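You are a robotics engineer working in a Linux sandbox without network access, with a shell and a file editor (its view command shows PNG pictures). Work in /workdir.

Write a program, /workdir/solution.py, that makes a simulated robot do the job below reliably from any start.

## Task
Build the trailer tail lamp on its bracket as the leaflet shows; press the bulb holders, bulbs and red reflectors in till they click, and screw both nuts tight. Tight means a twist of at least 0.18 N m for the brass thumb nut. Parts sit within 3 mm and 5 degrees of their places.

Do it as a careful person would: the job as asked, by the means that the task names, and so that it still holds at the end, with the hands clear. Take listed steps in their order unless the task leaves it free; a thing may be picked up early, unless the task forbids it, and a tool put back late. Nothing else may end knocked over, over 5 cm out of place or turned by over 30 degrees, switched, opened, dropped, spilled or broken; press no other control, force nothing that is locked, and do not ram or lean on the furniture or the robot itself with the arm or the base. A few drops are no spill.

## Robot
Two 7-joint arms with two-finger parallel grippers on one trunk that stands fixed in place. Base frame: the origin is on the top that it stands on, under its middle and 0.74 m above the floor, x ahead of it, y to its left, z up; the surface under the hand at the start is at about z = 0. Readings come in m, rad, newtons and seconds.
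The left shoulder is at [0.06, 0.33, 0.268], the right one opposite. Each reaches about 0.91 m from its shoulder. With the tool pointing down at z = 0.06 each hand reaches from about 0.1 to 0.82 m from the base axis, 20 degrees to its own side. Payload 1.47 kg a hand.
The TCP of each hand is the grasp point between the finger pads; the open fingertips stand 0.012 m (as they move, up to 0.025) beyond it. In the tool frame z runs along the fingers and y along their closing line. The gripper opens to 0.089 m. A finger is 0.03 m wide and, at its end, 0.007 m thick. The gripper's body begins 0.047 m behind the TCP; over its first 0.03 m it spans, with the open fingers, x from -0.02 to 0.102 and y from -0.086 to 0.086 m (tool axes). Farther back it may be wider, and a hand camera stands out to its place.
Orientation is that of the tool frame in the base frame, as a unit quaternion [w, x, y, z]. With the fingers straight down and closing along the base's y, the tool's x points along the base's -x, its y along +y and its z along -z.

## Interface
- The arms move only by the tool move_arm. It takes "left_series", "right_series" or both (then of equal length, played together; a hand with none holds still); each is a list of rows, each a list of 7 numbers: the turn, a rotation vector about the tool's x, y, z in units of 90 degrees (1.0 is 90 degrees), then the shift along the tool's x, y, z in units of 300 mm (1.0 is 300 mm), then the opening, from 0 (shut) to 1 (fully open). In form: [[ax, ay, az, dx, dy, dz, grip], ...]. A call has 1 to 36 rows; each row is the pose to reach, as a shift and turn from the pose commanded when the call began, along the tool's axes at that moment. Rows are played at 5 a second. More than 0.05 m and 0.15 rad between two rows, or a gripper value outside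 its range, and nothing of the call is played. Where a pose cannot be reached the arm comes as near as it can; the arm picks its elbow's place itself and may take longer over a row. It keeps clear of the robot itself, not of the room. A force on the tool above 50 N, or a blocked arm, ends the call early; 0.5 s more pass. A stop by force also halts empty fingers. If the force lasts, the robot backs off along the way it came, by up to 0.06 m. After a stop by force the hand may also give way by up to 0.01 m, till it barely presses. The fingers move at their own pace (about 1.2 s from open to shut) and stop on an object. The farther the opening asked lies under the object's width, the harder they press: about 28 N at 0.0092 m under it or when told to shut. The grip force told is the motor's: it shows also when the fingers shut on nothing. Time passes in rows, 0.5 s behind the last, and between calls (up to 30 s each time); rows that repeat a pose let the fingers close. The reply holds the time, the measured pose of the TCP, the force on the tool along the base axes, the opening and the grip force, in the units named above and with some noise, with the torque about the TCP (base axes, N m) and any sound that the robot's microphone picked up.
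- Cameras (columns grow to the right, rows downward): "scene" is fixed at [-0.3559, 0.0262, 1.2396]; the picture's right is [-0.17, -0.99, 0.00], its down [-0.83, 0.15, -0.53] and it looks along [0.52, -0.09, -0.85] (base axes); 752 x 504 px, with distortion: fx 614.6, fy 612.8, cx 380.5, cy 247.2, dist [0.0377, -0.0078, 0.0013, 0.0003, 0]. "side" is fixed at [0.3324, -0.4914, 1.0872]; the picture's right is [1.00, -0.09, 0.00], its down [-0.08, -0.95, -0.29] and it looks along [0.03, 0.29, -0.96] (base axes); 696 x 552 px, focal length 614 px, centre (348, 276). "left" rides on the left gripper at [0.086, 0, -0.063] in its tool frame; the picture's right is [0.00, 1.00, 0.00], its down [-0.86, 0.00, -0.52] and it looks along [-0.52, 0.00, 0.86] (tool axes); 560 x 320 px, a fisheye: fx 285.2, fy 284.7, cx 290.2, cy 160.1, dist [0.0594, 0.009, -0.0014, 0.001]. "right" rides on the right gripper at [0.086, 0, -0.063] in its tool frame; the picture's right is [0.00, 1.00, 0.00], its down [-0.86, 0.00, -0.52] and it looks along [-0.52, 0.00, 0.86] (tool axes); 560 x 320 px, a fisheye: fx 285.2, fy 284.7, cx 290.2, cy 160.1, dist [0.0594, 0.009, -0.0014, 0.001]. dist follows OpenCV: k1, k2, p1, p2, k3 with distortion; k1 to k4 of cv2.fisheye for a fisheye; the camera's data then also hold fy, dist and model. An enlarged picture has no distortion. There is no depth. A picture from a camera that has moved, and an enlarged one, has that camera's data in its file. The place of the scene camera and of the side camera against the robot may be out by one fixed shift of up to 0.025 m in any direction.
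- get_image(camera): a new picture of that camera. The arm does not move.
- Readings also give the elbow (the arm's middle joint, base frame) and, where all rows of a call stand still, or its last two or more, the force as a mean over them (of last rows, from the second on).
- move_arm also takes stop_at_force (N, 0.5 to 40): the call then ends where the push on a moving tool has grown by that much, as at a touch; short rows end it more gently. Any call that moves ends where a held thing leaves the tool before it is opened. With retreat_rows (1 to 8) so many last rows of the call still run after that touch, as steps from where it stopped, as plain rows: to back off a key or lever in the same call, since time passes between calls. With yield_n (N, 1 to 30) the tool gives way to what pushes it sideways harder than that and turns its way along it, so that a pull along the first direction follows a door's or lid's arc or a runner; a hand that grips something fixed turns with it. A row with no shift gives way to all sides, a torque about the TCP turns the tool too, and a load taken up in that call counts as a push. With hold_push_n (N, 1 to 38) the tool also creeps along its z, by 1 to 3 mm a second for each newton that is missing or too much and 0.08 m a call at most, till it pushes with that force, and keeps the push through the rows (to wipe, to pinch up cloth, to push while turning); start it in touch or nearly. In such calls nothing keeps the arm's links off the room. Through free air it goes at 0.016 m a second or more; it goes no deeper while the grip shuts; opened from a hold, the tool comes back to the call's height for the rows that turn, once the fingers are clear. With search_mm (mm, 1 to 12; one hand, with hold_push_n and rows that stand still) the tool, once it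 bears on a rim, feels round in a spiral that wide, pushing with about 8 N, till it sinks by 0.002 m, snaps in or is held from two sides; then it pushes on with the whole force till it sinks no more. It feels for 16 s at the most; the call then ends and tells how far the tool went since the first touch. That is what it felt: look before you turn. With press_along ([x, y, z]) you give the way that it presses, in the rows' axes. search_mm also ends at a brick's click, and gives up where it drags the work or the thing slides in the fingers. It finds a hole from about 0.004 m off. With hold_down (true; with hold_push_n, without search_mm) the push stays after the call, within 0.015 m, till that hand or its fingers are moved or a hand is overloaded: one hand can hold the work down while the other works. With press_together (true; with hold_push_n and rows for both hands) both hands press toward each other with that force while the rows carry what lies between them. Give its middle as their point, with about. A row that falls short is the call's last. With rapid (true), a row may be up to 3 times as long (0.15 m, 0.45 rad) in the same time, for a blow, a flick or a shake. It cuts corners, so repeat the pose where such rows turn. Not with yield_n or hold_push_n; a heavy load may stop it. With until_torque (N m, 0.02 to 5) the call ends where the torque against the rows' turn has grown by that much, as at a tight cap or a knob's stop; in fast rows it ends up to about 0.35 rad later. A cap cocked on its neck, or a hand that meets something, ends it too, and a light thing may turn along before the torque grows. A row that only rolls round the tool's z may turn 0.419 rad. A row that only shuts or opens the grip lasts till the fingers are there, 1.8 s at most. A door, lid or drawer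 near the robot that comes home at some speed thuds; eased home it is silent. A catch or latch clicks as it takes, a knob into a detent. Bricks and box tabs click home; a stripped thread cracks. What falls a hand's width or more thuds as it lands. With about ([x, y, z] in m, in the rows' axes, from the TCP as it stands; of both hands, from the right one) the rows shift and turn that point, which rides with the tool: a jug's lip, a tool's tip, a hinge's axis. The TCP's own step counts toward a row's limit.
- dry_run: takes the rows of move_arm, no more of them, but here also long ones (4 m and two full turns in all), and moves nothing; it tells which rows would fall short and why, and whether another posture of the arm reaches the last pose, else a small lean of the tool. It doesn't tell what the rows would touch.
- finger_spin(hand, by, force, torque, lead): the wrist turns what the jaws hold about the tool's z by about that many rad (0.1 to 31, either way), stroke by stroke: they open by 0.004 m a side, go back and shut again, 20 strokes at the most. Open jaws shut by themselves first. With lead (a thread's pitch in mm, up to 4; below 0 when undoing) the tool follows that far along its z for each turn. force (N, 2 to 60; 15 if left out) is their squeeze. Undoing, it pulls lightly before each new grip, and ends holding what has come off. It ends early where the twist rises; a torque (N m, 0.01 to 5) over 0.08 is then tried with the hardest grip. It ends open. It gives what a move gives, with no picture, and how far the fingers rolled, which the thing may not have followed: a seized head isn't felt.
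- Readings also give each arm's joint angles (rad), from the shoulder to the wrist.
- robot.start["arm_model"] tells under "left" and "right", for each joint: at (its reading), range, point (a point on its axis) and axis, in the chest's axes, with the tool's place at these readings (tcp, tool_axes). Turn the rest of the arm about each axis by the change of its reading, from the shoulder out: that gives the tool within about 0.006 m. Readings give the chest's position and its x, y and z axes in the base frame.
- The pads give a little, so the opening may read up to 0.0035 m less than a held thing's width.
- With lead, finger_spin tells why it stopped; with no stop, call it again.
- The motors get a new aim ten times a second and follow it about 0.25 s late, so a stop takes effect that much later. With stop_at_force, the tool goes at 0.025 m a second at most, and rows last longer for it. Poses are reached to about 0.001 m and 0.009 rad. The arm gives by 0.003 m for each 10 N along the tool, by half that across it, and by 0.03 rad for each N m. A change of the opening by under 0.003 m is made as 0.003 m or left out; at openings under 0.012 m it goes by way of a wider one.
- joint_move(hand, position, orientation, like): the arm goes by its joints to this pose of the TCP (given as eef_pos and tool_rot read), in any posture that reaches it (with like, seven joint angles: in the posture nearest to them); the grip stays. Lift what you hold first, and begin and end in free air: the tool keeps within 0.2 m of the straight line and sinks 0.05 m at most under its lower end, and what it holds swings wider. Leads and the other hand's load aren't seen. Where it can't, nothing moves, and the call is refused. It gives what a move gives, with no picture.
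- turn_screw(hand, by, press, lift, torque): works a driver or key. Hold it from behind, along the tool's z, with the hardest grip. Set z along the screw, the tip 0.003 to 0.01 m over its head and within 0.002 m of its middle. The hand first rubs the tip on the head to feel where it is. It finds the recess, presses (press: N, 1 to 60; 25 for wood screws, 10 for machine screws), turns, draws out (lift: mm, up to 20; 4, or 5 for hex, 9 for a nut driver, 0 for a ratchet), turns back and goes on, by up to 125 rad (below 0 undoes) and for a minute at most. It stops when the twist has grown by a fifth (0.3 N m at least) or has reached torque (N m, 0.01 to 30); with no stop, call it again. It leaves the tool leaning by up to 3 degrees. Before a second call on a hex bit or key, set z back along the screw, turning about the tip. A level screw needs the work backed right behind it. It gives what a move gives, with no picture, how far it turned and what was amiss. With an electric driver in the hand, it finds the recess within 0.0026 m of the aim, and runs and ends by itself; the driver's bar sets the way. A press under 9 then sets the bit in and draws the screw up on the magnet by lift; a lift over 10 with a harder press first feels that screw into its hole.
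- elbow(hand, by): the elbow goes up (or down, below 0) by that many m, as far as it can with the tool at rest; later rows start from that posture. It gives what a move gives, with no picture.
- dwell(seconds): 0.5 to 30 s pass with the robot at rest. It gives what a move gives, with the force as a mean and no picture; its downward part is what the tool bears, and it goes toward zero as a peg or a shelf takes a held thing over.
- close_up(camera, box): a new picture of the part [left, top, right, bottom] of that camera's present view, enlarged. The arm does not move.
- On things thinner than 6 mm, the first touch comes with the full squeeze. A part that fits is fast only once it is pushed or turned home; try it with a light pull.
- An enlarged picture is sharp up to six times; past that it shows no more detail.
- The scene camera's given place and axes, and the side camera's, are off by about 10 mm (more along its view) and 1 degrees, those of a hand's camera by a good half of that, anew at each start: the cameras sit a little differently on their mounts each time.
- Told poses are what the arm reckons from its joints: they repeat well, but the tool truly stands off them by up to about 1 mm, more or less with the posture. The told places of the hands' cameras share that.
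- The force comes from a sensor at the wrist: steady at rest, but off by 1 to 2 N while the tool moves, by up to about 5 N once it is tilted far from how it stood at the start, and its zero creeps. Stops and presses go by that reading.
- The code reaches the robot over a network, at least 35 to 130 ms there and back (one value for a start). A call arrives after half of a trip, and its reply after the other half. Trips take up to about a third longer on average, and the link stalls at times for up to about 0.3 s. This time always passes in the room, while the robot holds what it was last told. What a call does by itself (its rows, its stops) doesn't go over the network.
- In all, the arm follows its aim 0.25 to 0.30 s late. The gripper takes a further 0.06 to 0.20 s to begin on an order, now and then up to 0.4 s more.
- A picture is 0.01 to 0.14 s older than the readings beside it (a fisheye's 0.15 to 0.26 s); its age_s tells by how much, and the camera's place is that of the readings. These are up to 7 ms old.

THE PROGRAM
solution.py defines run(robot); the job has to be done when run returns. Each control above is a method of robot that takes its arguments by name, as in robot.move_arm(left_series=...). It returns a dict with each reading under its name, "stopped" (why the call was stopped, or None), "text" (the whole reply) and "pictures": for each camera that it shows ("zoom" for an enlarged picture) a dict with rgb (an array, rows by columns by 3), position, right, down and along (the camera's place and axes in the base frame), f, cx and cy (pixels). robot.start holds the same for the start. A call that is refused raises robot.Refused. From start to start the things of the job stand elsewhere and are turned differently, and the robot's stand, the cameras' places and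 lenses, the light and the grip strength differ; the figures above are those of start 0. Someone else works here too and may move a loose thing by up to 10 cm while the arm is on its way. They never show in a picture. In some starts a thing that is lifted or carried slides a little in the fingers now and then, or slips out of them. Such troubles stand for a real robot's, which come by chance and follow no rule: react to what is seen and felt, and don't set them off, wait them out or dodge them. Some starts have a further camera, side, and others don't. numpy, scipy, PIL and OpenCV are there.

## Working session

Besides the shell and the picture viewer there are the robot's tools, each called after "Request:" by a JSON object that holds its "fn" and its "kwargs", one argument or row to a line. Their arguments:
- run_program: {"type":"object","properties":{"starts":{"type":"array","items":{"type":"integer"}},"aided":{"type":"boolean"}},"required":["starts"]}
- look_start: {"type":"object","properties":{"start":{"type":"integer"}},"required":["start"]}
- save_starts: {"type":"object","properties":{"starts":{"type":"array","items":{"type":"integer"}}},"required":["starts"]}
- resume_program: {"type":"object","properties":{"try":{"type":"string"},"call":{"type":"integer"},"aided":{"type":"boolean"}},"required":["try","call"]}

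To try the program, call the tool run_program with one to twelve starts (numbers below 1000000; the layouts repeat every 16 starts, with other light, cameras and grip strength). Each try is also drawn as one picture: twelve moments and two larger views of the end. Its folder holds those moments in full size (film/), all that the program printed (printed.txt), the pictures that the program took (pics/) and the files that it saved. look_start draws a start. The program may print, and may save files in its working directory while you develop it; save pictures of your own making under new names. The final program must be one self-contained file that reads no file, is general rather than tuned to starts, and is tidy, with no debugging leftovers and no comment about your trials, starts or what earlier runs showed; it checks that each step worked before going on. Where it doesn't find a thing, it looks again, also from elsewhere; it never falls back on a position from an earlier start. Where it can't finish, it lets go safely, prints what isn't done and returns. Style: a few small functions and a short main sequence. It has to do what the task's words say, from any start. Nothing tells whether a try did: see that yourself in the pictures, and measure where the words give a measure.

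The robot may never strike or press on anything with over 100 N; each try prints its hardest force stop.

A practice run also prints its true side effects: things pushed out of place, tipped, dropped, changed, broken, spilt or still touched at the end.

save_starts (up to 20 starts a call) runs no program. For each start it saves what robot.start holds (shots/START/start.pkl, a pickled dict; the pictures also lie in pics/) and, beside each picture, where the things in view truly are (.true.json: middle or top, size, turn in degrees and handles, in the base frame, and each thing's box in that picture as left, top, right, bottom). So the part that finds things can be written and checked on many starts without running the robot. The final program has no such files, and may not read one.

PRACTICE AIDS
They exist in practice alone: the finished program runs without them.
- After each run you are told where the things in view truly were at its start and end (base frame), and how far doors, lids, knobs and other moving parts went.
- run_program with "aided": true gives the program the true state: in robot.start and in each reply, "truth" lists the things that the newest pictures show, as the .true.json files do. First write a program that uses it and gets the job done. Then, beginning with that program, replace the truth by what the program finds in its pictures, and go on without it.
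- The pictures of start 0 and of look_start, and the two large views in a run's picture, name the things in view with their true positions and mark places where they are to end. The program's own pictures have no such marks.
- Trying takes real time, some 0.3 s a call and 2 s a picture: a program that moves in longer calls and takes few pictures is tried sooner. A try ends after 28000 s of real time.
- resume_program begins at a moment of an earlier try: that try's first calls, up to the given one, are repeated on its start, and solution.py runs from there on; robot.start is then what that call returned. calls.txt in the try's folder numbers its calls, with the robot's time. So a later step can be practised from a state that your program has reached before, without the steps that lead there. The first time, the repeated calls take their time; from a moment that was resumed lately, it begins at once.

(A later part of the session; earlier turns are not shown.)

```bash
cd /workdir; cat src/10_geometry.py src/20_robot.py
```

```text
import itertools
from dataclasses import dataclass, field

import cv2
import numpy as np
from scipy.optimize import least_squares
from scipy.sparse.csgraph import dijkstra
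from scipy.spatial.transform import Rotation

UP = np.array([0.0, 0.0, 1.0])
FULL_OPEN = 0.089


class Trouble(Exception):
    """A step did not work out."""


class Slipped(Trouble):
    """The held part has left the fingers."""


# ---------------------------------------------------------------- geometry

def unit(v):
    return v / (np.linalg.norm(v, axis=-1, keepdims=True) + 1e-12)


def turn(vector):
    return Rotation.from_rotvec(vector).as_matrix()


def turn_vector(matrix):
    return Rotation.from_matrix(matrix).as_rotvec()


def heading(v):
    return np.arctan2(v[1], v[0])


def level(yaw):
    return np.stack([np.cos(yaw), np.sin(yaw), 0.0 * yaw], -1)


def around(count):
    return np.arange(count) * 2 * np.pi / count


def grid(xs, ys, step, z=0.0):
    x, y = np.meshgrid(np.arange(xs[0], xs[1] + 1e-9, step), np.arange(ys[0], ys[1] + 1e-9, step))
    return np.c_[x.ravel(), y.ravel(), np.full(x.size, z)]


@dataclass
class Pose:
    """A frame: its origin p and its axes as the columns of R."""
    p: np.ndarray
    R: np.ndarray = field(default_factory=lambda: np.eye(3))

    def __matmul__(self, other):
        if isinstance(other, Pose):
            return Pose(self @ other.p, self.R @ other.R)
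        return np.asarray(other) @ self.R.T + self.p

    def inverse(self):
        return Pose(-self.p @ self.R, self.R.T)

    def shifted(self, by):
        return Pose(self.p + by, self.R)

    def nudged(self, change):
        """Shifted by change[:3] and turned about its origin by change[3:], both in the parent's axes."""
        return Pose(self.p + change[:3], turn(change[3:]) @ self.R)

    @property
    def yaw(self):
        return heading(self.R[:, 0])


def upright(p, yaw=0.0):
    return Pose(np.array(p, float), turn(UP * yaw))


def downward(p, yaw, lean=0.0):
    """Tool pose with its camera toward yaw; a lean above 0 points the fingers that way too."""
    return Pose(np.array(p, float), turn(UP * yaw) @ np.diag([1.0, -1.0, -1.0]) @ turn([0.0, lean, 0.0]))


@dataclass
class Block:
    """An obstacle: a box of given half sizes, grown sideways by a radius."""
    pose: Pose
    half: tuple
    radius: float = 0.0

    def distance(self, points):
        d = np.abs((points - self.pose.p) @ self.pose.R) - self.half
        flat = np.maximum(d[..., :2], 0.0)
        side = np.hypot(flat[..., 0], flat[..., 1]) + np.minimum(d[..., :2].max(-1), 0.0) - self.radius
        return np.hypot(np.maximum(side, 0.0), np.maximum(d[..., 2], 0.0)) + np.minimum(np.maximum(side, d[..., 2]), 0.0)

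    def hides(self, eye, points, margin=0.0):
        """Which points lie behind the block, grown by a margin, as seen from the eye."""
        normals = np.r_[level(around(24)), [UP, -UP]]
        limits = np.abs(normals) @ self.half + 0.99 * self.radius * (normals[:, 2] == 0) + margin
        normals = normals @ self.pose.R.T
        rate = (points - eye) @ normals.T + 1e-12
        reach = (limits - (eye - self.pose.p) @ normals.T) / rate
        return np.where(rate < 0, reach, 0.0).max(1) < np.where(rate > 0, reach, 1.0).min(1, initial=1.0)


def block(frame, xs, ys, zs, radius=0.0):
    span = np.array([xs, ys, zs], float)
    return Block(frame @ Pose(span.mean(1)), np.ptp(span, axis=1) / 2, radius)


def post(p, radius, height):
    return block(upright(p), (0, 0), (0, 0), (0, height), radius)


def gap(balls, blocks):
    """Least distance from each set of balls (..., n, [x y z r]) to the blocks, 0.1 m at most."""
    least = np.full(balls.shape[:-2], 0.1)
    for b in blocks:
        near = np.abs(balls[..., :3] - b.pose.p).max(-1) - balls[..., 3] < np.linalg.norm(b.half) + b.radius + 0.1
        if near.any():
            d = np.full(near.shape, 0.1)
            d[near] = b.distance(balls[near][:, :3]) - balls[near][:, 3]
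            least = np.minimum(least, d.min(-1))
    return least


def ball_gap(balls, others):
    """Least distance from each set of balls to another set (one for all, or one each)."""
    d = np.linalg.norm(balls[..., :, None, :3] - others[..., None, :, :3], axis=-1)
    return (d - balls[..., :, None, 3] - others[..., None, :, 3]).min((-1, -2))


def ball_row(a, b, radius, count):
    return [[*p, radius] for p in np.linspace(a, b, count)]


def balls_hide(balls, eye, points):
    """Which points lie behind any of the balls, as seen from the eye."""
    centres, sight = balls[:, :3] - eye, points - eye
    length = np.linalg.norm(sight, axis=1, keepdims=True)
    along = sight @ centres.T / length
    near = np.clip(along, 0.0, length)
    return ((centres ** 2).sum(1) - 2 * near * along + near ** 2 < balls[:, 3] ** 2).any(1)


# ---------------------------------------------------------------- the robot's shape and kinematics

def tip_reach(opening):
    """How far the fingertips stand beyond the TCP."""
    return np.sqrt(0.055 ** 2 - (0.0355 - (FULL_OPEN - opening) / 2) ** 2) - 0.030


def hand_balls(opening):
    """The gripper, its camera and the wrist as balls in the tool frame."""
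    tip, half, k = tip_reach(opening), opening / 2, opening / FULL_OPEN
    balls = [[0.088, 0, -0.075, 0.022], [0.055, 0, -0.11, 0.014], [-0.04, 0, -0.1, 0.024]]
    balls += ball_row([0, -0.028, -0.07], [0, 0.028, -0.07], 0.026, 3)
    balls += ball_row([0, -0.02, -0.11], [0, 0.02, -0.11], 0.034, 2)
    balls += ball_row([0, 0, -0.15], [0, 0, -0.255], 0.046, 4)
    for s in (-1, 1):
        balls += ball_row([-0.0115, s * (half + 0.0035), tip - 0.0035], [0.0115, s * (half + 0.0035), tip - 0.0035], 0.0038, 5)
        for back in (0.016, 0.028, 0.04):
            balls += ball_row([-0.009, s * (half + 0.0065), tip - back], [0.009, s * (half + 0.0065), tip - back], 0.0072, 3)
        balls += ball_row([0, s * (half + 0.011), tip - 0.046], [0, s * (0.048 + 0.03 * k), -0.036 - 0.031 * k], 0.011, 3)
    return np.array(balls)


def robot_blocks():
    """The parts of the robot that stand still: the mast and the feet of the arms."""
    origin = upright([0, 0, 0])
    blocks = [post([0, 0, 0], 0.05, 0.085), block(origin, (-0.115, 0.075), (-0.035, 0.035), (0.085, 0.11)),
              block(Pose(np.array([0, 0, 0.11]), turn([0, -0.272, 0])), (0, 0), (0, 0), (0, 0.65), 0.02),
              block(origin, (-0.2, -0.06), (-0.09, 0.09), (0.74, 0.92))]
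    for y in (-0.33, 0.33):
        blocks += [post([0.06, y, 0], 0.064, 0.012), post([0.06, y, 0], 0.047, 0.2),
                   block(upright([0.06, y, 0]), (-0.085, 0), (-0.025, 0.025), (0.015, 0.055))]
    return blocks


class Chain:
    """Kinematics of one arm, for many postures at once."""

    def __init__(self, model, chest):
        self.at, (self.low, self.high) = np.array(model["at"]), np.array(model["range"]).T
        self.points, self.axes = np.array(model["point"]) + chest, unit(np.array(model["axis"]))
        self.tool = Pose(np.array(model["tcp"]) + chest, Rotation.from_matrix(np.array(model["tool_axes"]).T).as_matrix())
        self.shoulder, self.sense = self.points[0], np.sign(self.axes[0, 2])
        shoulder, _, upper, elbow, wrist = self.points[:5]
        fore = wrist + self.axes[4] * ((elbow - wrist) @ self.axes[4])
        self.links = [(0, ball_row(shoulder - 0.03 * self.axes[1], shoulder + 0.03 * self.axes[1], 0.062, 2)),
                      (1, ball_row(shoulder * 0.7 + upper * 0.3, upper * 0.8 + shoulder * 0.2, 0.062, 3)),
                      (2, [[*elbow, 0.08]]),
                      (3, ball_row(fore * 0.8 + wrist * 0.2, fore * 0.2 + wrist * 0.8, 0.056, 4)),
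                      (4, [[*wrist, 0.058]])]

    def motions(self, q):
        """How each link has moved from the model's posture: turns (n, 7, 3, 3) and shifts (n, 7, 3)."""
        R, t, turns, shifts = np.eye(3), np.zeros(3), [], []
        for point, axis, angle in zip(self.points, self.axes, (q - self.at).T):
            step = turn(angle[:, None] * axis)
            t = t + (R @ (point - step @ point)[..., None])[..., 0]
            R = R @ step
            turns.append(R)
            shifts.append(t)
        return np.stack(turns, 1), np.stack(shifts, 1)

    def poses(self, q):
        turns, shifts = self.motions(q)
        return [Pose(t, R) @ self.tool for R, t in zip(turns[:, 6], shifts[:, 6])]

    def balls(self, q, carried):
        """The arm's balls, followed by those given in the tool frame, for each posture."""
        R, t = self.motions(q)
        groups = self.links + [(6, np.c_[self.tool @ carried[:, :3], carried[:, 3]])]
        link = np.concatenate([[k] * len(b) for k, b in groups])
        rest = np.concatenate([b for _, b in groups])
        centres = np.einsum("nkij,kj->nki", R[:, link], rest[:, :3]) + t[:, link]
        return np.concatenate([centres, np.broadcast_to(rest[:, 3:], centres.shape[:2] + (1,))], -1)

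    def solve(self, poses, q):
        """Postures for the tool poses, from the guesses q and with their third joint kept; and which are true."""
        p, R, q = np.array([a.p for a in poses]), np.array([a.R for a in poses]), np.array(q, float)
        for _ in range(30):
            turns, shifts = self.motions(q)
            tcp = turns[:, 6] @ self.tool.p + shifts[:, 6]
            miss = np.c_[p - tcp, 0.3 * turn_vector(R @ (turns[:, 6] @ self.tool.R).transpose(0, 2, 1))]
            axes = np.einsum("nkij,kj->nki", turns, self.axes)
            points = np.einsum("nkij,kj->nki", turns, self.points) + shifts
            J = np.concatenate([np.cross(axes, tcp[:, None] - points), 0.3 * axes], -1)
            J[:, 2] = 0.0
            step = (J @ np.linalg.solve(J.transpose(0, 2, 1) @ J + 1e-4 * np.eye(6), miss[..., None]))[..., 0]
            q += step / np.maximum(1.0, np.abs(step).max(1, keepdims=True) / 0.5)
            q[:, 6] = (q[:, 6] + np.pi) % (2 * np.pi) - np.pi
            q[:, :6] = np.clip(q[:, :6], self.low[:6] + 0.06, self.high[:6] - 0.06)
        return q, (np.linalg.norm(miss, axis=1) < 5e-4) & (np.abs(q[:, 6]) < self.high[6] - 0.12)

    def guess(self, pose, swivel):
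        """A rough elbow-up posture for a tool pose."""
        bearing = heading(pose.p - 0.2 * pose.R[:, 2] - self.shoulder)
        roll = (bearing - pose.yaw + np.pi) % (2 * np.pi) - np.pi
        return [self.sense * bearing - 0.7 * swivel, -0.1, swivel, 2.0, 0.0, 1.1, self.sense * roll]
```

```bash
cd /workdir; cat src/30_motion.py src/40_looking.py; cat dev/devtools.py dev/e9.py dev/mk.sh dev/log.sh dev/lib.py
```

```text
# ---------------------------------------------------------------- moving the arms

JOINT_WEIGHTS = np.array([1.0, 1.0, 1.0, 1.0, 0.7, 0.7, 0.35])
ON_THE_WAY = np.array([0.015, 0.004, 0.05])  # room kept from things, from the robot and from the table


class Cell:
    """The robot, its newest readings and what is known to stand around it."""

    def __init__(self, robot):
        self.robot, self.reading, self.random = robot, robot.start, np.random.default_rng(0)
        self.own, self.fixed, self.parts, self.lamp = robot_blocks(), {}, [], None
        self.arms = [Arm(self, "left"), Arm(self, "right")]

    def call(self, control, **arguments):
        reply = getattr(self.robot, control)(**arguments)
        if "left_eef_pos" in reply:
            self.reading = reply
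        return reply

    def obstacles(self, but=()):
        loose = [part.blocks() for part in self.parts if part not in but and part.in_hand is None]
        return [b for blocks in [*self.fixed.values(), *loose] for b in blocks]


class Arm:
    """One arm. Once it has a rest posture, it waits there whenever the other arm works."""

    def __init__(self, cell, name):
        self.cell, self.name, start = cell, name, cell.robot.start
        self.chain = Chain(start["arm_model"][name], np.array(start["chest position"]))
        self.camera_error = Pose(np.zeros(3))
        self.asked, self.load, self.rest, self.resting, self.aim = FULL_OPEN, None, None, False, self.pose

    def read(self, what):
        return np.array(self.cell.reading[f"{self.name}_{what}"])

    @property
    def other(self):
        return self.cell.arms[self.name == "left"]

    @property
    def pose(self):
        return Pose(self.read("eef_pos"), Rotation.from_quat(np.roll(self.read("tool_rot"), -1)).as_matrix())

    @property
    def opening(self):
        return float(np.clip(self.read("gripper_width"), 0.0, FULL_OPEN))

    @property
    def joints(self):
        return self.read("joint angles")

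    def carried(self):
        """The balls of the hand and of what it holds, in the tool frame."""
        hand = hand_balls(self.opening)
        return hand if self.load is None else np.r_[hand, self.load.shape.balls(self.load.in_hand)]

    def clearance(self, q, carried, but=()):
        """For each posture, the room that is left to the things around, to the robot itself and to the table."""
        tcp = len(self.chain.balls(q[:1], carried)[0])
        balls = self.chain.balls(q, np.r_[carried, np.zeros((1, 4))])
        balls, tcp = balls[:, :tcp], balls[:, tcp, :2]
        waiting = self.other.joints if self.other.rest is None else self.other.rest
        other = self.other.chain.balls(waiting[None], hand_balls(FULL_OPEN))[0]
        big = balls[0, :, 3] > 0.02
        robot = [gap(balls[:, 2:], self.cell.own), ball_gap(balls[:, big], other[other[:, 3] > 0.02]) - 0.048,
                 ball_gap(balls[:, 10:][:, big[10:]], balls[:, :4]) + 0.01]
        robot += [np.linalg.norm(tcp - arm.chain.shoulder[:2], axis=1) - 0.102 for arm in self.cell.arms]
        return np.c_[gap(balls, self.cell.obstacles(but)), np.min(robot, 0), (balls[..., 2] - balls[..., 3]).min(1)]

    def postures(self, poses, swivels=(0.0, 0.7, -0.7)):
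        """The postures that reach the poses, and the number of the pose that each belongs to."""
        pairs = list(itertools.product(range(len(poses)), swivels))
        q, true = self.chain.solve([poses[k] for k, _ in pairs], [self.chain.guess(poses[k], s) for k, s in pairs])
        return q[true], np.array([k for k, _ in pairs], int)[true]

    def effort(self, q):
        """How far the postures are from the present one, and how awkward they are."""
        return 0.1 * np.linalg.norm((q - self.joints) * JOINT_WEIGHTS, axis=1) + 0.2 * np.abs(q[:, 2]) + 0.05 * q[:, 4] ** 2

    def waypoints(self, ends):
        """Clear postures to pass through between two ends: above and near them, and scattered over the table."""
        random, foot = self.cell.random, self.chain.shoulder * [1, 1, 0]
        raised = [(pose.shifted(UP * z), q) for pose, q in zip(self.chain.poses(ends), ends) for z in (0.04, 0.08, 0.15, 0.25)]
        spots = [downward(foot + level(a) * r + UP * (0.11 + 0.4 * z ** 2), a + roll)
                 for a, r, z, roll in random.uniform([-2.6, 0.22, 0.0, -2.6], [2.6, 0.6, 1.0, 2.6], (120, 4))]
        q = np.r_[self.chain.solve(*zip(*raised))[0], self.postures(spots, (0.0,))[0],
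                  np.repeat(ends, 40, 0) + random.normal(0, 0.2, (80, 7)) + [0, -0.1, 0, 0, 0, 0.1, 0]]
        q = q[((q > self.chain.low + 0.05) & (q < self.chain.high - 0.05)).all(1)]
        return q[(self.clearance(q, self.carried()) > ON_THE_WAY + 0.005).all(1)]

    def route(self, goal, direct=True):
        """Postures that lead to the goal with nothing in between, or None. A load is kept low."""
        carried, nodes = self.carried(), np.array([self.joints, goal])
        ends = self.clearance(nodes, carried)

        def free(a, b):
            steps = np.linspace(nodes[a], nodes[b], 3 + int(np.abs(nodes[a] - nodes[b]) @ JOINT_WEIGHTS / 0.06))
            need = np.min([ON_THE_WAY] + [np.minimum(0.8 * ends[k], ends[k]) - 0.002 for k in (a, b) if k < 2], 0)
            return (self.clearance(steps, carried) > need).all()

        if direct and free(0, 1):
            return [goal]
        nodes = np.r_[nodes, self.waypoints(nodes)]
        height = np.array([pose.p[2] for pose in self.chain.poses(nodes)]) * (4.0 if self.load else 0.0)
        cost = (np.linalg.norm((nodes[:, None] - nodes) * JOINT_WEIGHTS, axis=2) + 0.3) * (1 + height[:, None] + height)
        cost[0, 1], checked = 0.0, set()
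        for _ in range(250):
            before, way = dijkstra(cost, indices=0, return_predecessors=True)[1], [1]
            while way[0] > 0:
                way.insert(0, before[way[0]])
            if way[0] < 0:
                break
            for a, b in zip(way, way[1:]):
                if (a, b) not in checked and not free(a, b):
                    cost[a, b] = cost[b, a] = 0.0
                    break
                checked.add((a, b))
            else:
                return list(nodes[way[1:]])
        return None

    def swing(self, goal):
        """Go by the joints to a posture, in legs on which the tool runs nearly straight."""
        path = np.array([pose.p for pose in self.chain.poses(np.linspace(self.joints, goal, 9))])
        if np.abs(path - np.linspace(path[0], path[-1], 9)).max() > 0.09 or path[:, 2].min() < path[[0, -1], 2].min() - 0.025:
            self.swing((self.joints + goal) / 2)
            return self.swing(goal)
        pose = self.chain.poses(goal[None])[0]
        reply = self.cell.call("joint_move", hand=self.name, position=pose.p.tolist(), like=goal.tolist(),
                               orientation=np.roll(Rotation.from_matrix(pose.R).as_quat(), 1).tolist())
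        self.resting = False
        if self.heed(reply, pose)["stopped"]:
            raise Trouble(f"the {self.name} arm was stopped on its way")

    def travel(self, goal, tries=2):
        """Go to a posture round whatever is in the way; False where there is no way."""
        if self.other.rest is not None and not self.other.resting:
            self.other.park()
        for attempt in range(tries):
            way = self.route(goal, direct=attempt == 0)
            try:
                for node in way or []:
                    self.swing(node)
            except self.cell.robot.Refused:
                continue
            if way:
                return True
        return False

    def park(self):
        if not self.travel(self.rest, tries=5):
            raise Trouble(f"the {self.name} arm finds no way out of the other's way")
        self.resting = True

    def choose_rest(self):
        """Find a high, folded posture that is out of the way of the work, and go there."""
        foot, side = self.chain.shoulder * [1, 1, 0], np.sign(self.chain.shoulder[1])
        poses = [downward(foot + level(a * side) * 0.24 + UP * 0.42, a * side) for a in np.arange(0.6, 2.5, 0.2)]
        q, k = self.postures(poses, (0.0,))
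        room = self.clearance(q, self.carried())[:, :2].min(1)
        self.rest = q[np.argmax(30 * np.minimum(room, 0.07) - np.abs(k - 5) * 0.05)]
        self.park()

    def heed(self, reply, goal):
        """Keep track of where the arm was sent, and notice when its load is gone."""
        self.aim = self.pose if reply["stopped"] or goal is None else goal
        if self.load and (self.opening < self.load.kind.width / 2 or "left the tool" in (reply["stopped"] or "")):
            raise Slipped(f"the {self.load} slipped out of the fingers")
        return reply

    def rows(self, goal, step):
        shift, spin = (goal.p - self.aim.p) @ self.aim.R, turn_vector(self.aim.R.T @ goal.R)
        count = int(min(32, max(np.linalg.norm(shift) / step, np.linalg.norm(spin) / 0.12))) + 1
        return [[*(spin * k / (np.pi / 2)), *(shift * k / 0.3), self.asked / FULL_OPEN] for k in np.arange(1, count + 1) / count]

    def move(self, goal, step=0.03, linger=0, **options):
        """Go straight to a pose, in rows of about the given length."""
        rows = self.rows(goal, step)
        reply = self.cell.call("move_arm", **{self.name + "_series": np.array(rows + rows[-1:] * linger).tolist()}, **options)
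        return self.heed(reply, None if "hold_push_n" in options else goal)

    def can_move(self, goal):
        return "short" not in self.cell.call("dry_run", **{self.name + "_series": np.array(self.rows(goal, 0.02)).tolist()})["text"]

    def set_fingers(self, opening):
        self.asked = float(np.clip(opening, 0.0, FULL_OPEN))
        return self.move(self.aim, linger=1)


# ---------------------------------------------------------------- taking pictures

CAMERA = Pose(np.array([0.086, 0.0, -0.063]), turn([0.0, -0.543, 0.0]) @ turn([0.0, 0.0, np.pi / 2]))


class View:
    """An enlarged picture from a hand's camera, round a point and some angle to each side of it."""

    def __init__(self, arm, point, angle):
        cell, lens = arm.cell, arm.cell.robot.start["pictures"][arm.name]
        x, y, z = (arm.pose @ CAMERA).inverse() @ point
        off = np.arctan2(np.hypot(x, y), z)
        middle = [lens["cx"], lens["cy"]] + lens["f"] * off * (1 + lens["dist"][0] * off ** 2) * unit(np.array([x, y]))
        size, half = np.array(lens["rgb"].shape[1::-1]), lens["f"] * angle * np.array([1.0, 0.6])
        middle = np.clip(middle, half, size - half)
        cell.call("dwell", seconds=0.5)
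        picture = cell.call("close_up", camera=arm.name, box=np.r_[middle - half, middle + half].astype(int).tolist())["pictures"]["zoom"]
        self.arm, self.rgb, self.f = arm, np.asarray(picture["rgb"], np.float32), picture["f"]
        self.centre = np.array([picture["cx"], picture["cy"]]) - 0.5
        axes = np.array([picture["right"], picture["down"], picture["along"]]).T
        self.told, self.tool = Pose(np.array(picture["position"]), Rotation.from_matrix(axes).as_matrix()), arm.pose
        self.balls = np.concatenate([a.chain.balls(a.joints[None], hand_balls(a.opening)[a is arm:])[0] for a in cell.arms])
        self.grains = {}

    @property
    def camera(self):
        return self.told @ self.arm.camera_error

    def pixels(self, points):
        local = self.camera.inverse() @ points
        return local[..., :2] / np.maximum(local[..., 2:], 1e-3) * self.f + self.centre

    def rays(self, pixels):
        return np.c_[(pixels - self.centre) / self.f, np.ones(len(pixels))] @ self.camera.R.T

    def sees(self, points, blocks=(), margin=0.0):
        """Which points are in the picture and hidden neither by the robot nor by the blocks."""
        pixels, eye = self.pixels(points), self.camera.p
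        seen = ((pixels > 2) & (pixels < np.array(self.rgb.shape[1::-1]) - 3)).all(1)
        seen[seen] = ~balls_hide(self.balls + [0, 0, 0, margin / 3], eye, points[seen])
        for b in [*self.arm.cell.own, *blocks]:
            seen[seen] = ~b.hides(eye, points[seen], margin)
        return seen


def viewpoints(arm, point, distance, slant, yaws):
    """Clear postures from which the arm's camera sees a point, each with a cost."""
    sight = CAMERA.R @ unit(np.array([0.0, -0.12, 1.0]))
    tools = [downward([0, 0, 0], yaw, lean) for yaw in yaws for lean in (-0.35, 0.0, 0.3, 0.6, 0.9, 1.2)]
    tools = [t.shifted(point - t @ (CAMERA.p + sight * distance)) for t in tools]
    q, k = arm.postures(tools)
    if not len(q):
        return []
    carried, blocks = arm.carried(), arm.cell.own + arm.cell.obstacles()
    clear = (arm.clearance(q, carried) > ON_THE_WAY + [0.01, 0.01, 0.01]).all(1)
    found = []
    for posture, tool, balls in zip(q[clear], np.array(tools)[k[clear]], arm.chain.balls(q, carried[1:])[clear]):
        eye, spots = tool @ CAMERA.p, point + np.r_[level(around(4)) * 0.02, [UP * 0]] + UP * 0.045
        hidden = np.any([balls_hide(balls, eye, spots)] + [b.hides(eye, spots) for b in blocks], 0).mean()
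        cost = 3 * hidden + 2 * abs(np.arccos(unit(eye - point)[2]) - slant) + arm.effort(posture[None])[0] + 0.7 * arm.resting
        found.append((cost, arm, posture))
    return found


def look_at(arms, point, distance, angle, slant=0.3, yaws=around(12), whim=0.0):
    """Take a picture of a point from some distance; with a whim, from a less obvious side."""
    found = [f for arm in arms for f in viewpoints(arm, point, distance, slant, yaws)]
    found.sort(key=lambda f: f[0] + whim * f[1].cell.random.random())
    for _, arm, posture in found[:4]:
        if arm.travel(posture, tries=1):
            return View(arm, point, angle)
    return None


# ---- dev tools
import json, time, pickle
from PIL import Image
np.set_printoptions(precision=4,suppress=True,linewidth=170)
LOG=open('log.txt','w',buffering=1)
def log(*a): print(*a,file=LOG)
_call=Cell.call
def _logged(self,control,**a):
    self.n=getattr(self,'n',0)+1
    try: r=_call(self,control,**a)
    except Exception as e:
        log(f'  [{self.n}] {control} REFUSED {e}',{k:np.round(v,3).tolist() for k,v in a.items() if k in('position','like')}); raise
    h=a.get('hand') or ('left' if 'left_series' in a else 'right')
    std=('clock','left_eef','left_tool','left_contact','left_wrist','left_gripper','left_joint','left_elbow','right_eef','right_tool','right_contact','right_wrist','right_gripper','right_joint','right_elbow','chest','left joints','right joints','truth','stops so far','left_mean','right_mean')
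    extra=' | '.join(l for l in r['text'].split('\n') if not l.startswith(std))
    extra=extra.replace('; the commanded pose now lies on the row\'s line, as far along as the tool got','').replace('the force on the tool changed by as much as was asked','FORCE').replace('; the commanded pose is now the measured one','')
    if 'left_eef_pos' in r and (control!='dwell' or extra):
        o={k:v for k,v in a.items() if not k.endswith('series') and k not in('hand','position','orientation','like','press_along')}
        log(f"  [{self.n}] {r['clock']:.0f}s {control[:5]} {h[0]} {o or ''} p{r[h+'_eef_pos']} F{r[h+'_contact_force']} w{r[h+'_gripper_width']} {extra}".replace(', ',','))
    elif control=='dry_run' and 'short' in r['text']: log(f'  [{self.n}] dry',r['text'])
    return r
Cell.call=_logged
_view=View.__init__
TAG=['']
def _saved(self,arm,point,angle):
    _view(self,arm,point,angle); c=arm.cell; self.name=f'v{c.n:04d}{TAG[0]}'
    Image.fromarray(self.rgb.astype(np.uint8)).save(self.name+'.png')
    d={k:getattr(self,k) for k in('f','centre','balls')}
    d.update(arm=arm.name,point=np.array(point),told=(self.told.p,self.told.R),tool=(self.tool.p,self.tool.R),error=(arm.camera_error.p,arm.camera_error.R),reading={k:v for k,v in c.reading.items() if k not in('pictures','text','arm_model','truth')},lamp=c.lamp and (c.lamp.p,c.lamp.R))
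    pickle.dump(d,open(self.name+'.pkl','wb')); log('  picture',self.name)
View.__init__=_saved
def revive(robot,s=8):
    """after a resume: give robot.start an arm model and readings"""
    st=pickle.load(open(f'/workdir/shots/{s}/start.pkl','rb'))
    if 'left_eef_pos' not in robot.start: robot.start.update({k:v for k,v in robot.dwell(seconds=.5).items() if k!='pictures'})
    robot.start['arm_model']=robot.start.get('arm_model') or st['arm_model']; robot.start['pictures']=st['pictures']
def run(robot):
    c=Cell(robot); T=robot.start['truth']; T=T['things'] if isinstance(T,dict) else T
    g=[t for t in T if 'gasket' in t['name']][0]; pickle.dump(T,open('truth.pkl','wb'))
    v=level(np.radians(g['yaw'])); p=np.array(g['centre'])*[1,1,0]; v*=np.sign(v@p); yaw=heading(v)-np.pi/2
    TAG[0]='out'
    for arm in c.arms:
        side=np.sign(arm.chain.shoulder[1]); a=-.45*side
        pose=downward(arm.chain.shoulder*[1,1,0]+level(a)*.27+UP*.44,a,.6)
        q,_=arm.postures([pose],(0.,)); log(q,arm.travel(q[0],tries=4))
        View(arm,arm.pose@CAMERA@[0,-.05,1],.75)
    B=upright(p+level(yaw)*.225,yaw); c.lamp=B
    c.fixed['bench']=[block(B,(-.28,.26),(.14,.4),(0,.1)),block(B,(-.28,.26),(.19,.4),(0,.32)),block(B,(-2,2),(.39,.6),(0,2)),post(B@[.53,.32,0],.09,.14),block(B,(-.14,.14),(-.03,.03),(0,.03))]
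    for arm in c.arms: arm.choose_rest()
    for arm in c.arms[::-1]:
        TAG[0]='cal'
        for k in range(3):
            look_at([arm],B@[0,-.02,0],.3,.55,.45,yaws=k*2*np.pi/3+np.array([-.6,-.2,.2,.6]))
        TAG[0]='sur'
        for u in (-.45,-.16,.16,.45):
            for v in (-.32,-.05,.22):
                P=B@[u,v if abs(u)>.3 else min(v,.1),0]
                if (P[1]>0)==(arm.name=='left') and P[0]>-.12:
                    if not look_at([arm],P,.42,.55,.35): log('no view',P)
    print('clock',c.reading['clock'],'cpu',time.process_time())
#!/bin/bash
# mk.sh exp.py : library + dev tools + experiment -> solution.py
cd /workdir; cat src/[0-8]*.py dev/devtools.py "$@" > solution.py; python3 -m py_compile solution.py
#!/bin/bash
d=${1:-$(ls -d /workdir/runs/* | tail -1)}; echo $d; cut -c1-${W:-220} $d/log.txt
import glob
exec(''.join(open(f).read() for f in sorted(glob.glob('/workdir/src/[0-8]*.py'))))
```

```bash
cd /workdir; dev/log.sh runs/015_start0 | cut -c1-170; ls runs/015_start0 runs/015_start1; cat dev/util.py; cat dev/ba.py
```

```text
runs/015_start0
  [1] 4s joint l  p[0.3033,0.2122,0.4403] F[-0.2,-0.3,-0.2] w0.0889 
[[ 0.45   -1.1357  0.      2.4497 -0.      1.2277  0.    ]] True
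  picture v0003out
  [4] 8s joint r  p[0.303,-0.213,0.4404] F[-0.3,-0.1,-0.2] w0.0889 
[[ 0.4511 -1.1363  0.      2.4502 -0.0006  1.2274  0.001 ]] True
  picture v0006out
  [7] 12s joint l  p[0.235,0.4214,0.5011] F[-0.2,-0.4,-1.2] w0.0889 
  [8] 14s joint l  p[0.0541,0.4974,0.4553] F[0.6,0.4,0.5] w0.0889 
  [9] 15s joint l  p[0.0051,0.564,0.4197] F[0.0,-0.2,0.3] w0.0889 
  [10] 17s joint r  p[0.2757,-0.4704,0.4248] F[-0.3,0.0,0.1] w0.0889 
  [11] 19s joint r  p[0.0521,-0.5703,0.4198] F[-0.2,-0.4,0.1] w0.0889 
  [12] 21s joint r  p[0.3314,-0.5232,0.3232] F[-0.3,-0.1,0.2] w0.0889 
  [13] 23s joint r  p[0.4199,-0.1966,0.2106] F[-0.2,-0.2,0.0] w0.0889 
  picture v0015cal
  [16] 27s joint r  p[0.3914,-0.1393,0.21] F[-0.7,-0.1,0.0] w0.0889 
  picture v0018cal
  [19] 33s joint r  p[0.3914,-0.2134,0.2102] F[-0.2,-0.2,0.1] w0.0889 
  picture v0021cal
  [22] 37s joint r  p[0.1387,-0.2315,0.32] F[0.1,0.3,0.0] w0.0889 
  picture v0024sur
  [25] 41s joint r  p[0.2551,-0.1713,0.3194] F[-0.3,-0.2,0.1] w0.0889 
  picture v0027sur
  [28] 45s joint r  p[0.2029,-0.5018,0.3198] F[-0.1,0.0,0.1] w0.0889 
  picture v0030sur
  [31] 49s joint r  p[0.4059,-0.354,0.3195] F[-0.6,-0.3,0.3] w0.0889 
  picture v0033sur
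  [34] 52s joint r  p[0.512,-0.2482,0.3198] F[-0.2,-0.4,0.3] w0.0889 
  picture v0036sur
  [37] 56s joint r  p[0.4203,-0.6624,0.3197] F[0.0,-0.2,0.2] w0.0889 
  picture v0039sur
  [40] 59s joint r  p[0.5989,-0.5162,0.3197] F[-0.5,0.0,-0.2] w0.0889 
  picture v0042sur
  [43] 65s joint r  p[0.6807,-0.3253,0.2666] F[-0.3,-0.5,0.3] w0.0889 
  picture v0045sur
  [46] 69s joint r  p[0.363,-0.7193,0.3573] F[-0.3,-0.2,0.0] w0.0889 
  [47] 71s joint r  p[0.0536,-0.57,0.42] F[-0.7,-0.1,0.2] w0.0889 
  [48] 100s joint l  p[-0.0112,0.4751,0.392] F[-0.4,0.8,0.2] w0.0889 
  [49] 102s joint l  p[0.1982,0.4001,0.3404] F[-0.3,-0.1,0.2] w0.0889 
  [50] 105s joint l  p[0.1336,0.1981,0.2851] F[0.0,0.1,-0.2] w0.0889 
  [51] 106s joint l  p[0.1362,0.1205,0.32] F[0.2,0.7,-0.1] w0.0889 
  picture v0053sur
  [54] 110s joint l  p[0.284,0.2368,0.3198] F[0.1,0.1,0.0] w0.0889 
  picture v0056sur
  [57] 113s joint l  p[0.2694,0.1664,0.3444] F[-0.1,0.2,-0.1] w0.0889 
  [58] 115s joint l  p[0.2741,0.0216,0.3197] F[0.1,-0.1,-0.3] w0.0889 
  picture v0060sur
runs/015_start0:
calls.txt
film
film.png
log.txt
pics
printed.txt
solution.py
truth.pkl
v0003out.pkl
v0003out.png
v0006out.pkl
v0006out.png
v0015cal.pkl
v0015cal.png
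v0018cal.pkl
v0018cal.png
v0021cal.pkl
v0021cal.png
v0024sur.pkl
v0024sur.png
v0027sur.pkl
v0027sur.png
v0030sur.pkl
v0030sur.png
v0033sur.pkl
v0033sur.png
v0036sur.pkl
v0036sur.png
v0039sur.pkl
v0039sur.png
v0042sur.pkl
v0042sur.png
v0045sur.pkl
v0045sur.png
v0053sur.pkl
v0053sur.png
v0056sur.pkl
v0056sur.png
v0060sur.pkl
v0060sur.png

runs/015_start1:
calls.txt
film
film.png
log.txt
pics
printed.txt
solution.py
truth.pkl
v0003out.pkl
v0003out.png
v0006out.pkl
v0006out.png
v0013cal.pkl
v0013cal.png
v0016cal.pkl
v0016cal.png
v0020cal.pkl
v0020cal.png
v0024sur.pkl
v0024sur.png
v0027sur.pkl
v0027sur.png
v0030sur.pkl
v0030sur.png
v0034sur.pkl
v0034sur.png
v0037sur.pkl
v0037sur.png
v0040sur.pkl
v0040sur.png
v0043sur.pkl
v0043sur.png
v0046sur.pkl
v0046sur.png
v0049sur.pkl
v0049sur.png
v0056cal.pkl
v0056cal.png
v0059cal.pkl
v0059cal.png
v0063sur.pkl
v0063sur.png
v0066sur.pkl
v0066sur.png
import json,glob,pickle,numpy as np,cv2
from PIL import Image
def start(s): return pickle.load(open(f'/workdir/shots/{s}/start.pkl','rb'))
def truth(s):
    T={}
    for f in glob.glob(f'/workdir/shots/{s}/pics/*.true.json'):
        for t in json.load(open(f))['things']: T[(t['name'],tuple(t['centre']))]=t
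    return list(T.values())
def loadpic(base):
    p=json.load(open(base+'.json'))
    for k in ('position','right','down','along','dist'):
        if k in p: p[k]=np.array(p[k])
    p['rgb']=np.array(Image.open(base+'.png').convert('RGB'))
    return p
def project(p,P):
    d=np.asarray(P,float)-p['position']
    x,y,z=d@p['right'],d@p['down'],d@p['along']
    m=p.get('model')
    if m=='fisheye':
        r=np.hypot(x,y)+1e-12; t=np.arctan2(r,z); k=p['dist']
        td=t*(1+k[0]*t**2+k[1]*t**4+k[2]*t**6+k[3]*t**8)
        u,v=x/r*td,y/r*td
    else:
        z=np.where(z>1e-3,z,1e-3)
        u,v=x/z,y/z
        if m=='radial':
            k=p['dist']; r2=np.minimum(u*u+v*v,2); s=1+k[0]*r2+k[1]*r2**2+k[4]*r2**3
            u,v=u*s+2*k[2]*u*v+k[3]*(r2+2*u*u), v*s+k[2]*(r2+2*v*v)+2*k[3]*u*v
    return np.stack([p['f']*u+p['cx'],p.get('fy',p['f'])*v+p['cy']],-1)
def ortho(p,x0,x1,y0,y1,res,z=0):
    X,Y=np.meshgrid(np.arange(x1,x0,-res),np.arange(y1,y0,-res),indexing='ij')
    uv=project(p,np.stack([X,Y,np.full_like(X,z)],-1)).astype(np.float32)
    return cv2.remap(p['rgb'],uv[...,0],uv[...,1],cv2.INTER_LINEAR)
def tile(ims,n,path):
    h=max(i.shape[0] for i in ims); w=max(i.shape[1] for i in ims)
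    W=np.zeros(((len(ims)+n-1)//n*h,n*w,3),np.uint8)
    for k,i in enumerate(ims): W[k//n*h:k//n*h+i.shape[0],k%n*w:k%n*w+i.shape[1]]=i
    Image.fromarray(W).save(path)
from scipy.spatial.transform import Rotation as Rot
np.set_printoptions(precision=4,suppress=True,linewidth=150)
def plane(p,o,ex,ey,x0,x1,y0,y1,res,grid=0.02):
    X,Y=np.meshgrid(np.arange(x0,x1,res),np.arange(y1,y0,-res))
    uv=project(p,np.array(o)+X[...,None]*np.array(ex)+Y[...,None]*np.array(ey)).astype(np.float32)
    im=cv2.remap(p['rgb'],uv[...,0],uv[...,1],cv2.INTER_CUBIC)
    if grid:
        ov=im.copy()
        for x in np.arange(np.ceil(x0/grid),x1/grid)*grid:
            c=int(round((x-x0)/res)); cv2.line(ov,(c,0),(c,9999),(0,255,0),1); cv2.putText(im,'%d'%round(x*1000),(c+1,10),0,.33,(255,0,255),1)
        for y in np.arange(np.ceil(y0/grid),y1/grid)*grid:
            c=int(round((y1-y)/res)); cv2.line(ov,(0,c),(9999,c),(0,255,0),1); cv2.putText(im,'%d'%round(y*1000),(1,c-1),0,.33,(255,0,255),1)
        im=cv2.addWeighted(im,.75,ov,.25,0)
    return im
def pose(st,h):
    q=st[h+'_tool_rot']; return np.array(st[h+'_eef_pos']),Rot.from_quat([*q[1:],q[0]]).as_matrix()
from util import *
from scipy.optimize import least_squares
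from scipy.ndimage import map_coordinates
import sys
d='/workdir/runs/005_start24/'
names=['br0','br1','br2','br3','br4','br0_0','br0_1','br0_2','br4_0','br4_1','br4_2']
P=[loadpic(d+n) for n in names]
for p in P: p['g']=cv2.GaussianBlur(p['rgb'].astype(np.float32),(0,0),.8); p['R']=np.array([p['right'],p['down'],p['along']]).T
D=dict(x=.37,y=-.04,yaw=-np.pi/2,tx=0,ty=0,tz=0,rx=0,ry=0,rz=0,pix=-.5,zp=.003,zb=.011,hl=.14,hw=.03,pitch=.062,rh=.009,us=.12,zs=.068,rs=.003,up=.12,vp=-.066,rp=.0075,zpeg=.011,ll=.02,l0=-.041,l1=-.053,pl=.158,p0=.046,p1=-.094,rs2=.004)
def cam(p,D,i):
    o=np.array([D.get(f'e{i}_{k}',0) for k in range(3)])
    return p['position']+o+p['R']@[D['tx'],D['ty'],D['tz']],p['R']@Rot.from_rotvec([D['rx'],D['ry'],D['rz']]).as_matrix()
def proj(p,D,X,i):
    c,R=cam(p,D,i); W=Rot.from_euler('z',D['yaw']).apply(X)+[D['x'],D['y'],0]
    q=(W-c)@R; return q[:,:2]/q[:,2:]*p['f']+[p['cx']+D['pix'],p['cy']+D['pix']]
def line(a,b,n):
    a,b=np.array(a),np.array(b); t=np.linspace(.06,.94,n)[:,None]; return a+(b-a)*t,np.tile((b-a)/np.linalg.norm(b-a),(n,1))
def circ(c,r,n=24):
    t=np.arange(n)*2*np.pi/n; return np.array(c)+r*np.stack([np.cos(t),np.sin(t),0*t],1),np.stack([-np.sin(t),np.cos(t),0*t],1)
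def rect(x0,x1,y0,y1,z,n,m): return [line((x0,y0,z),(x1,y0,z),n),line((x1,y0,z),(x1,y1,z),m),line((x1,y1,z),(x0,y1,z),n),line((x0,y1,z),(x0,y0,z),m)]
def model(D,c):
    L=[]
    hl,hw=D['hl'],D['hw']
    top=rect(-hl,hl,-hw,hw,D['zb'],40,12); bot=rect(-hl,hl,-hw,hw,D['zp'],40,12)
    for k,f in enumerate([-hw-c[1],c[0]-hl,c[1]-hw,-hl-c[0]]):
        if f<0: L.append(top[k])
        elif f>.04: L+= [top[k],bot[k]]
    for k in (-1,0,1):
        L.append(circ((k*D['pitch'],0,D['zb']),D['rh']))
        L+=rect(k*D['pitch']-D['ll'],k*D['pitch']+D['ll'],D['l1'],D['l0'],D['zp'],8,4)
    for k in (-1,1):
        L.append(circ((k*D['us'],0,D['zs']),D['rs'],16))
        L.append(circ((k*D['up'],D['vp'],D['zpeg']),D['rp'],16))
        v=np.array([k*D['us']-c[0],-c[1],0]); v/=np.linalg.norm(v); n=np.array([-v[1],v[0],0])
        for s in(-1,1): L.append(line(np.array([k*D['us'],0,D['zb']+.003])+s*n*D['rs2'],np.array([k*D['us'],0,D['zs']-.006])+s*n*D['rs2'],10))
    L+=rect(-D['pl'],D['pl'],D['p1'],D['p0'],D['zp'],20,12)
    return np.concatenate([l[0] for l in L]),np.concatenate([l[1] for l in L])
def measure(p,uv,n,reach):
    s=np.arange(-reach-1,reach+1.01,.5); q=uv[:,None]+n[:,None]*s[None,:,None]
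    v=cv2.remap(p['g'],q[...,0].astype('f4'),q[...,1].astype('f4'),cv2.INTER_LINEAR,borderMode=cv2.BORDER_REPLICATE)
    g=np.linalg.norm(v[:,2:]-v[:,:-2],axis=2); s=s[1:-1]
    k=np.argmax((g*np.exp(-(s/reach)**2))[:,1:-1],1)+1; i=np.arange(len(k)); a,b,c=g[i,k-1],g[i,k],g[i,k+1]
    o=s[k]+.5*np.clip(.5*(a-c)/(a-2*b+c-1e-9),-1,1)
    ok=(b>4)&(uv>3).all(1)&(uv<556).all(1)&(b>=a)&(b>=c)
    return o,ok
def fit(keys,reach):
    M=[]
    for i,p in enumerate(P):
        c=Rot.from_euler('z',-D['yaw']).apply(cam(p,D,i)[0]-[D['x'],D['y'],0])
        X,T=model(D,c); uv=proj(p,D,X,i); t=proj(p,D,X+T*1e-4,i)-uv; t/=np.linalg.norm(t,axis=1)[:,None]; n=t[:,::-1]*[1,-1]
        o,ok=measure(p,uv,n,reach*p['f']/470 if reach>2 else reach); M.append((c,uv+n*o[:,None],n,ok))
    def res(v):
        E=dict(D,**dict(zip(keys,v)))
        return np.concatenate([(((proj(p,E,model(E,c)[0],i)-q)*n).sum(1))[ok] for i,(p,(c,q,n,ok)) in enumerate(zip(P,M))]+[[E[k]/.0003 for k in keys if k[0]=='e']])
    r=least_squares(res,[D.get(k,0) for k in keys],loss='cauchy',f_scale=max(.4,reach/4),x_scale='jac',max_nfev=12)
    D.update(zip(keys,r.x)); print(reach,np.median(abs(r.fun)),len(r.fun))
def draw(ids,path):
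    ims=[]
    for i in ids:
        p=P[i]; c=Rot.from_euler('z',-D['yaw']).apply(cam(p,D,i)[0]-[D['x'],D['y'],0]); im=p['rgb'].copy()
        for u in proj(p,D,model(D,c)[0],i): cv2.circle(im,(int(round(u[0]*16)),int(round(u[1]*16))),12,(255,0,255),-1,cv2.LINE_AA,4)
        ims.append(im)
    tile(ims,3,path)
if __name__=='__main__':
    base=['x','y','yaw','tx','ty','tz','rx','ry','rz']
    for r in (16,12,8,5,3): fit(base,r)
    dims=[k for k in D if k not in base+['hl','zp']]
    for r in (5,3,2,2): fit(base+dims,r)
    print({k:round(float(v),5) for k,v in D.items()})
    for r in (2,2): fit(base+dims+[f'e{i}_{k}' for i in range(11) for k in range(3)],r)
    print({k:round(float(v),5) for k,v in D.items()})
    draw([0,3,5,7,8,10],'/tmp/a.png')
    pickle.dump(D,open('/tmp/D.pkl','wb'))
```

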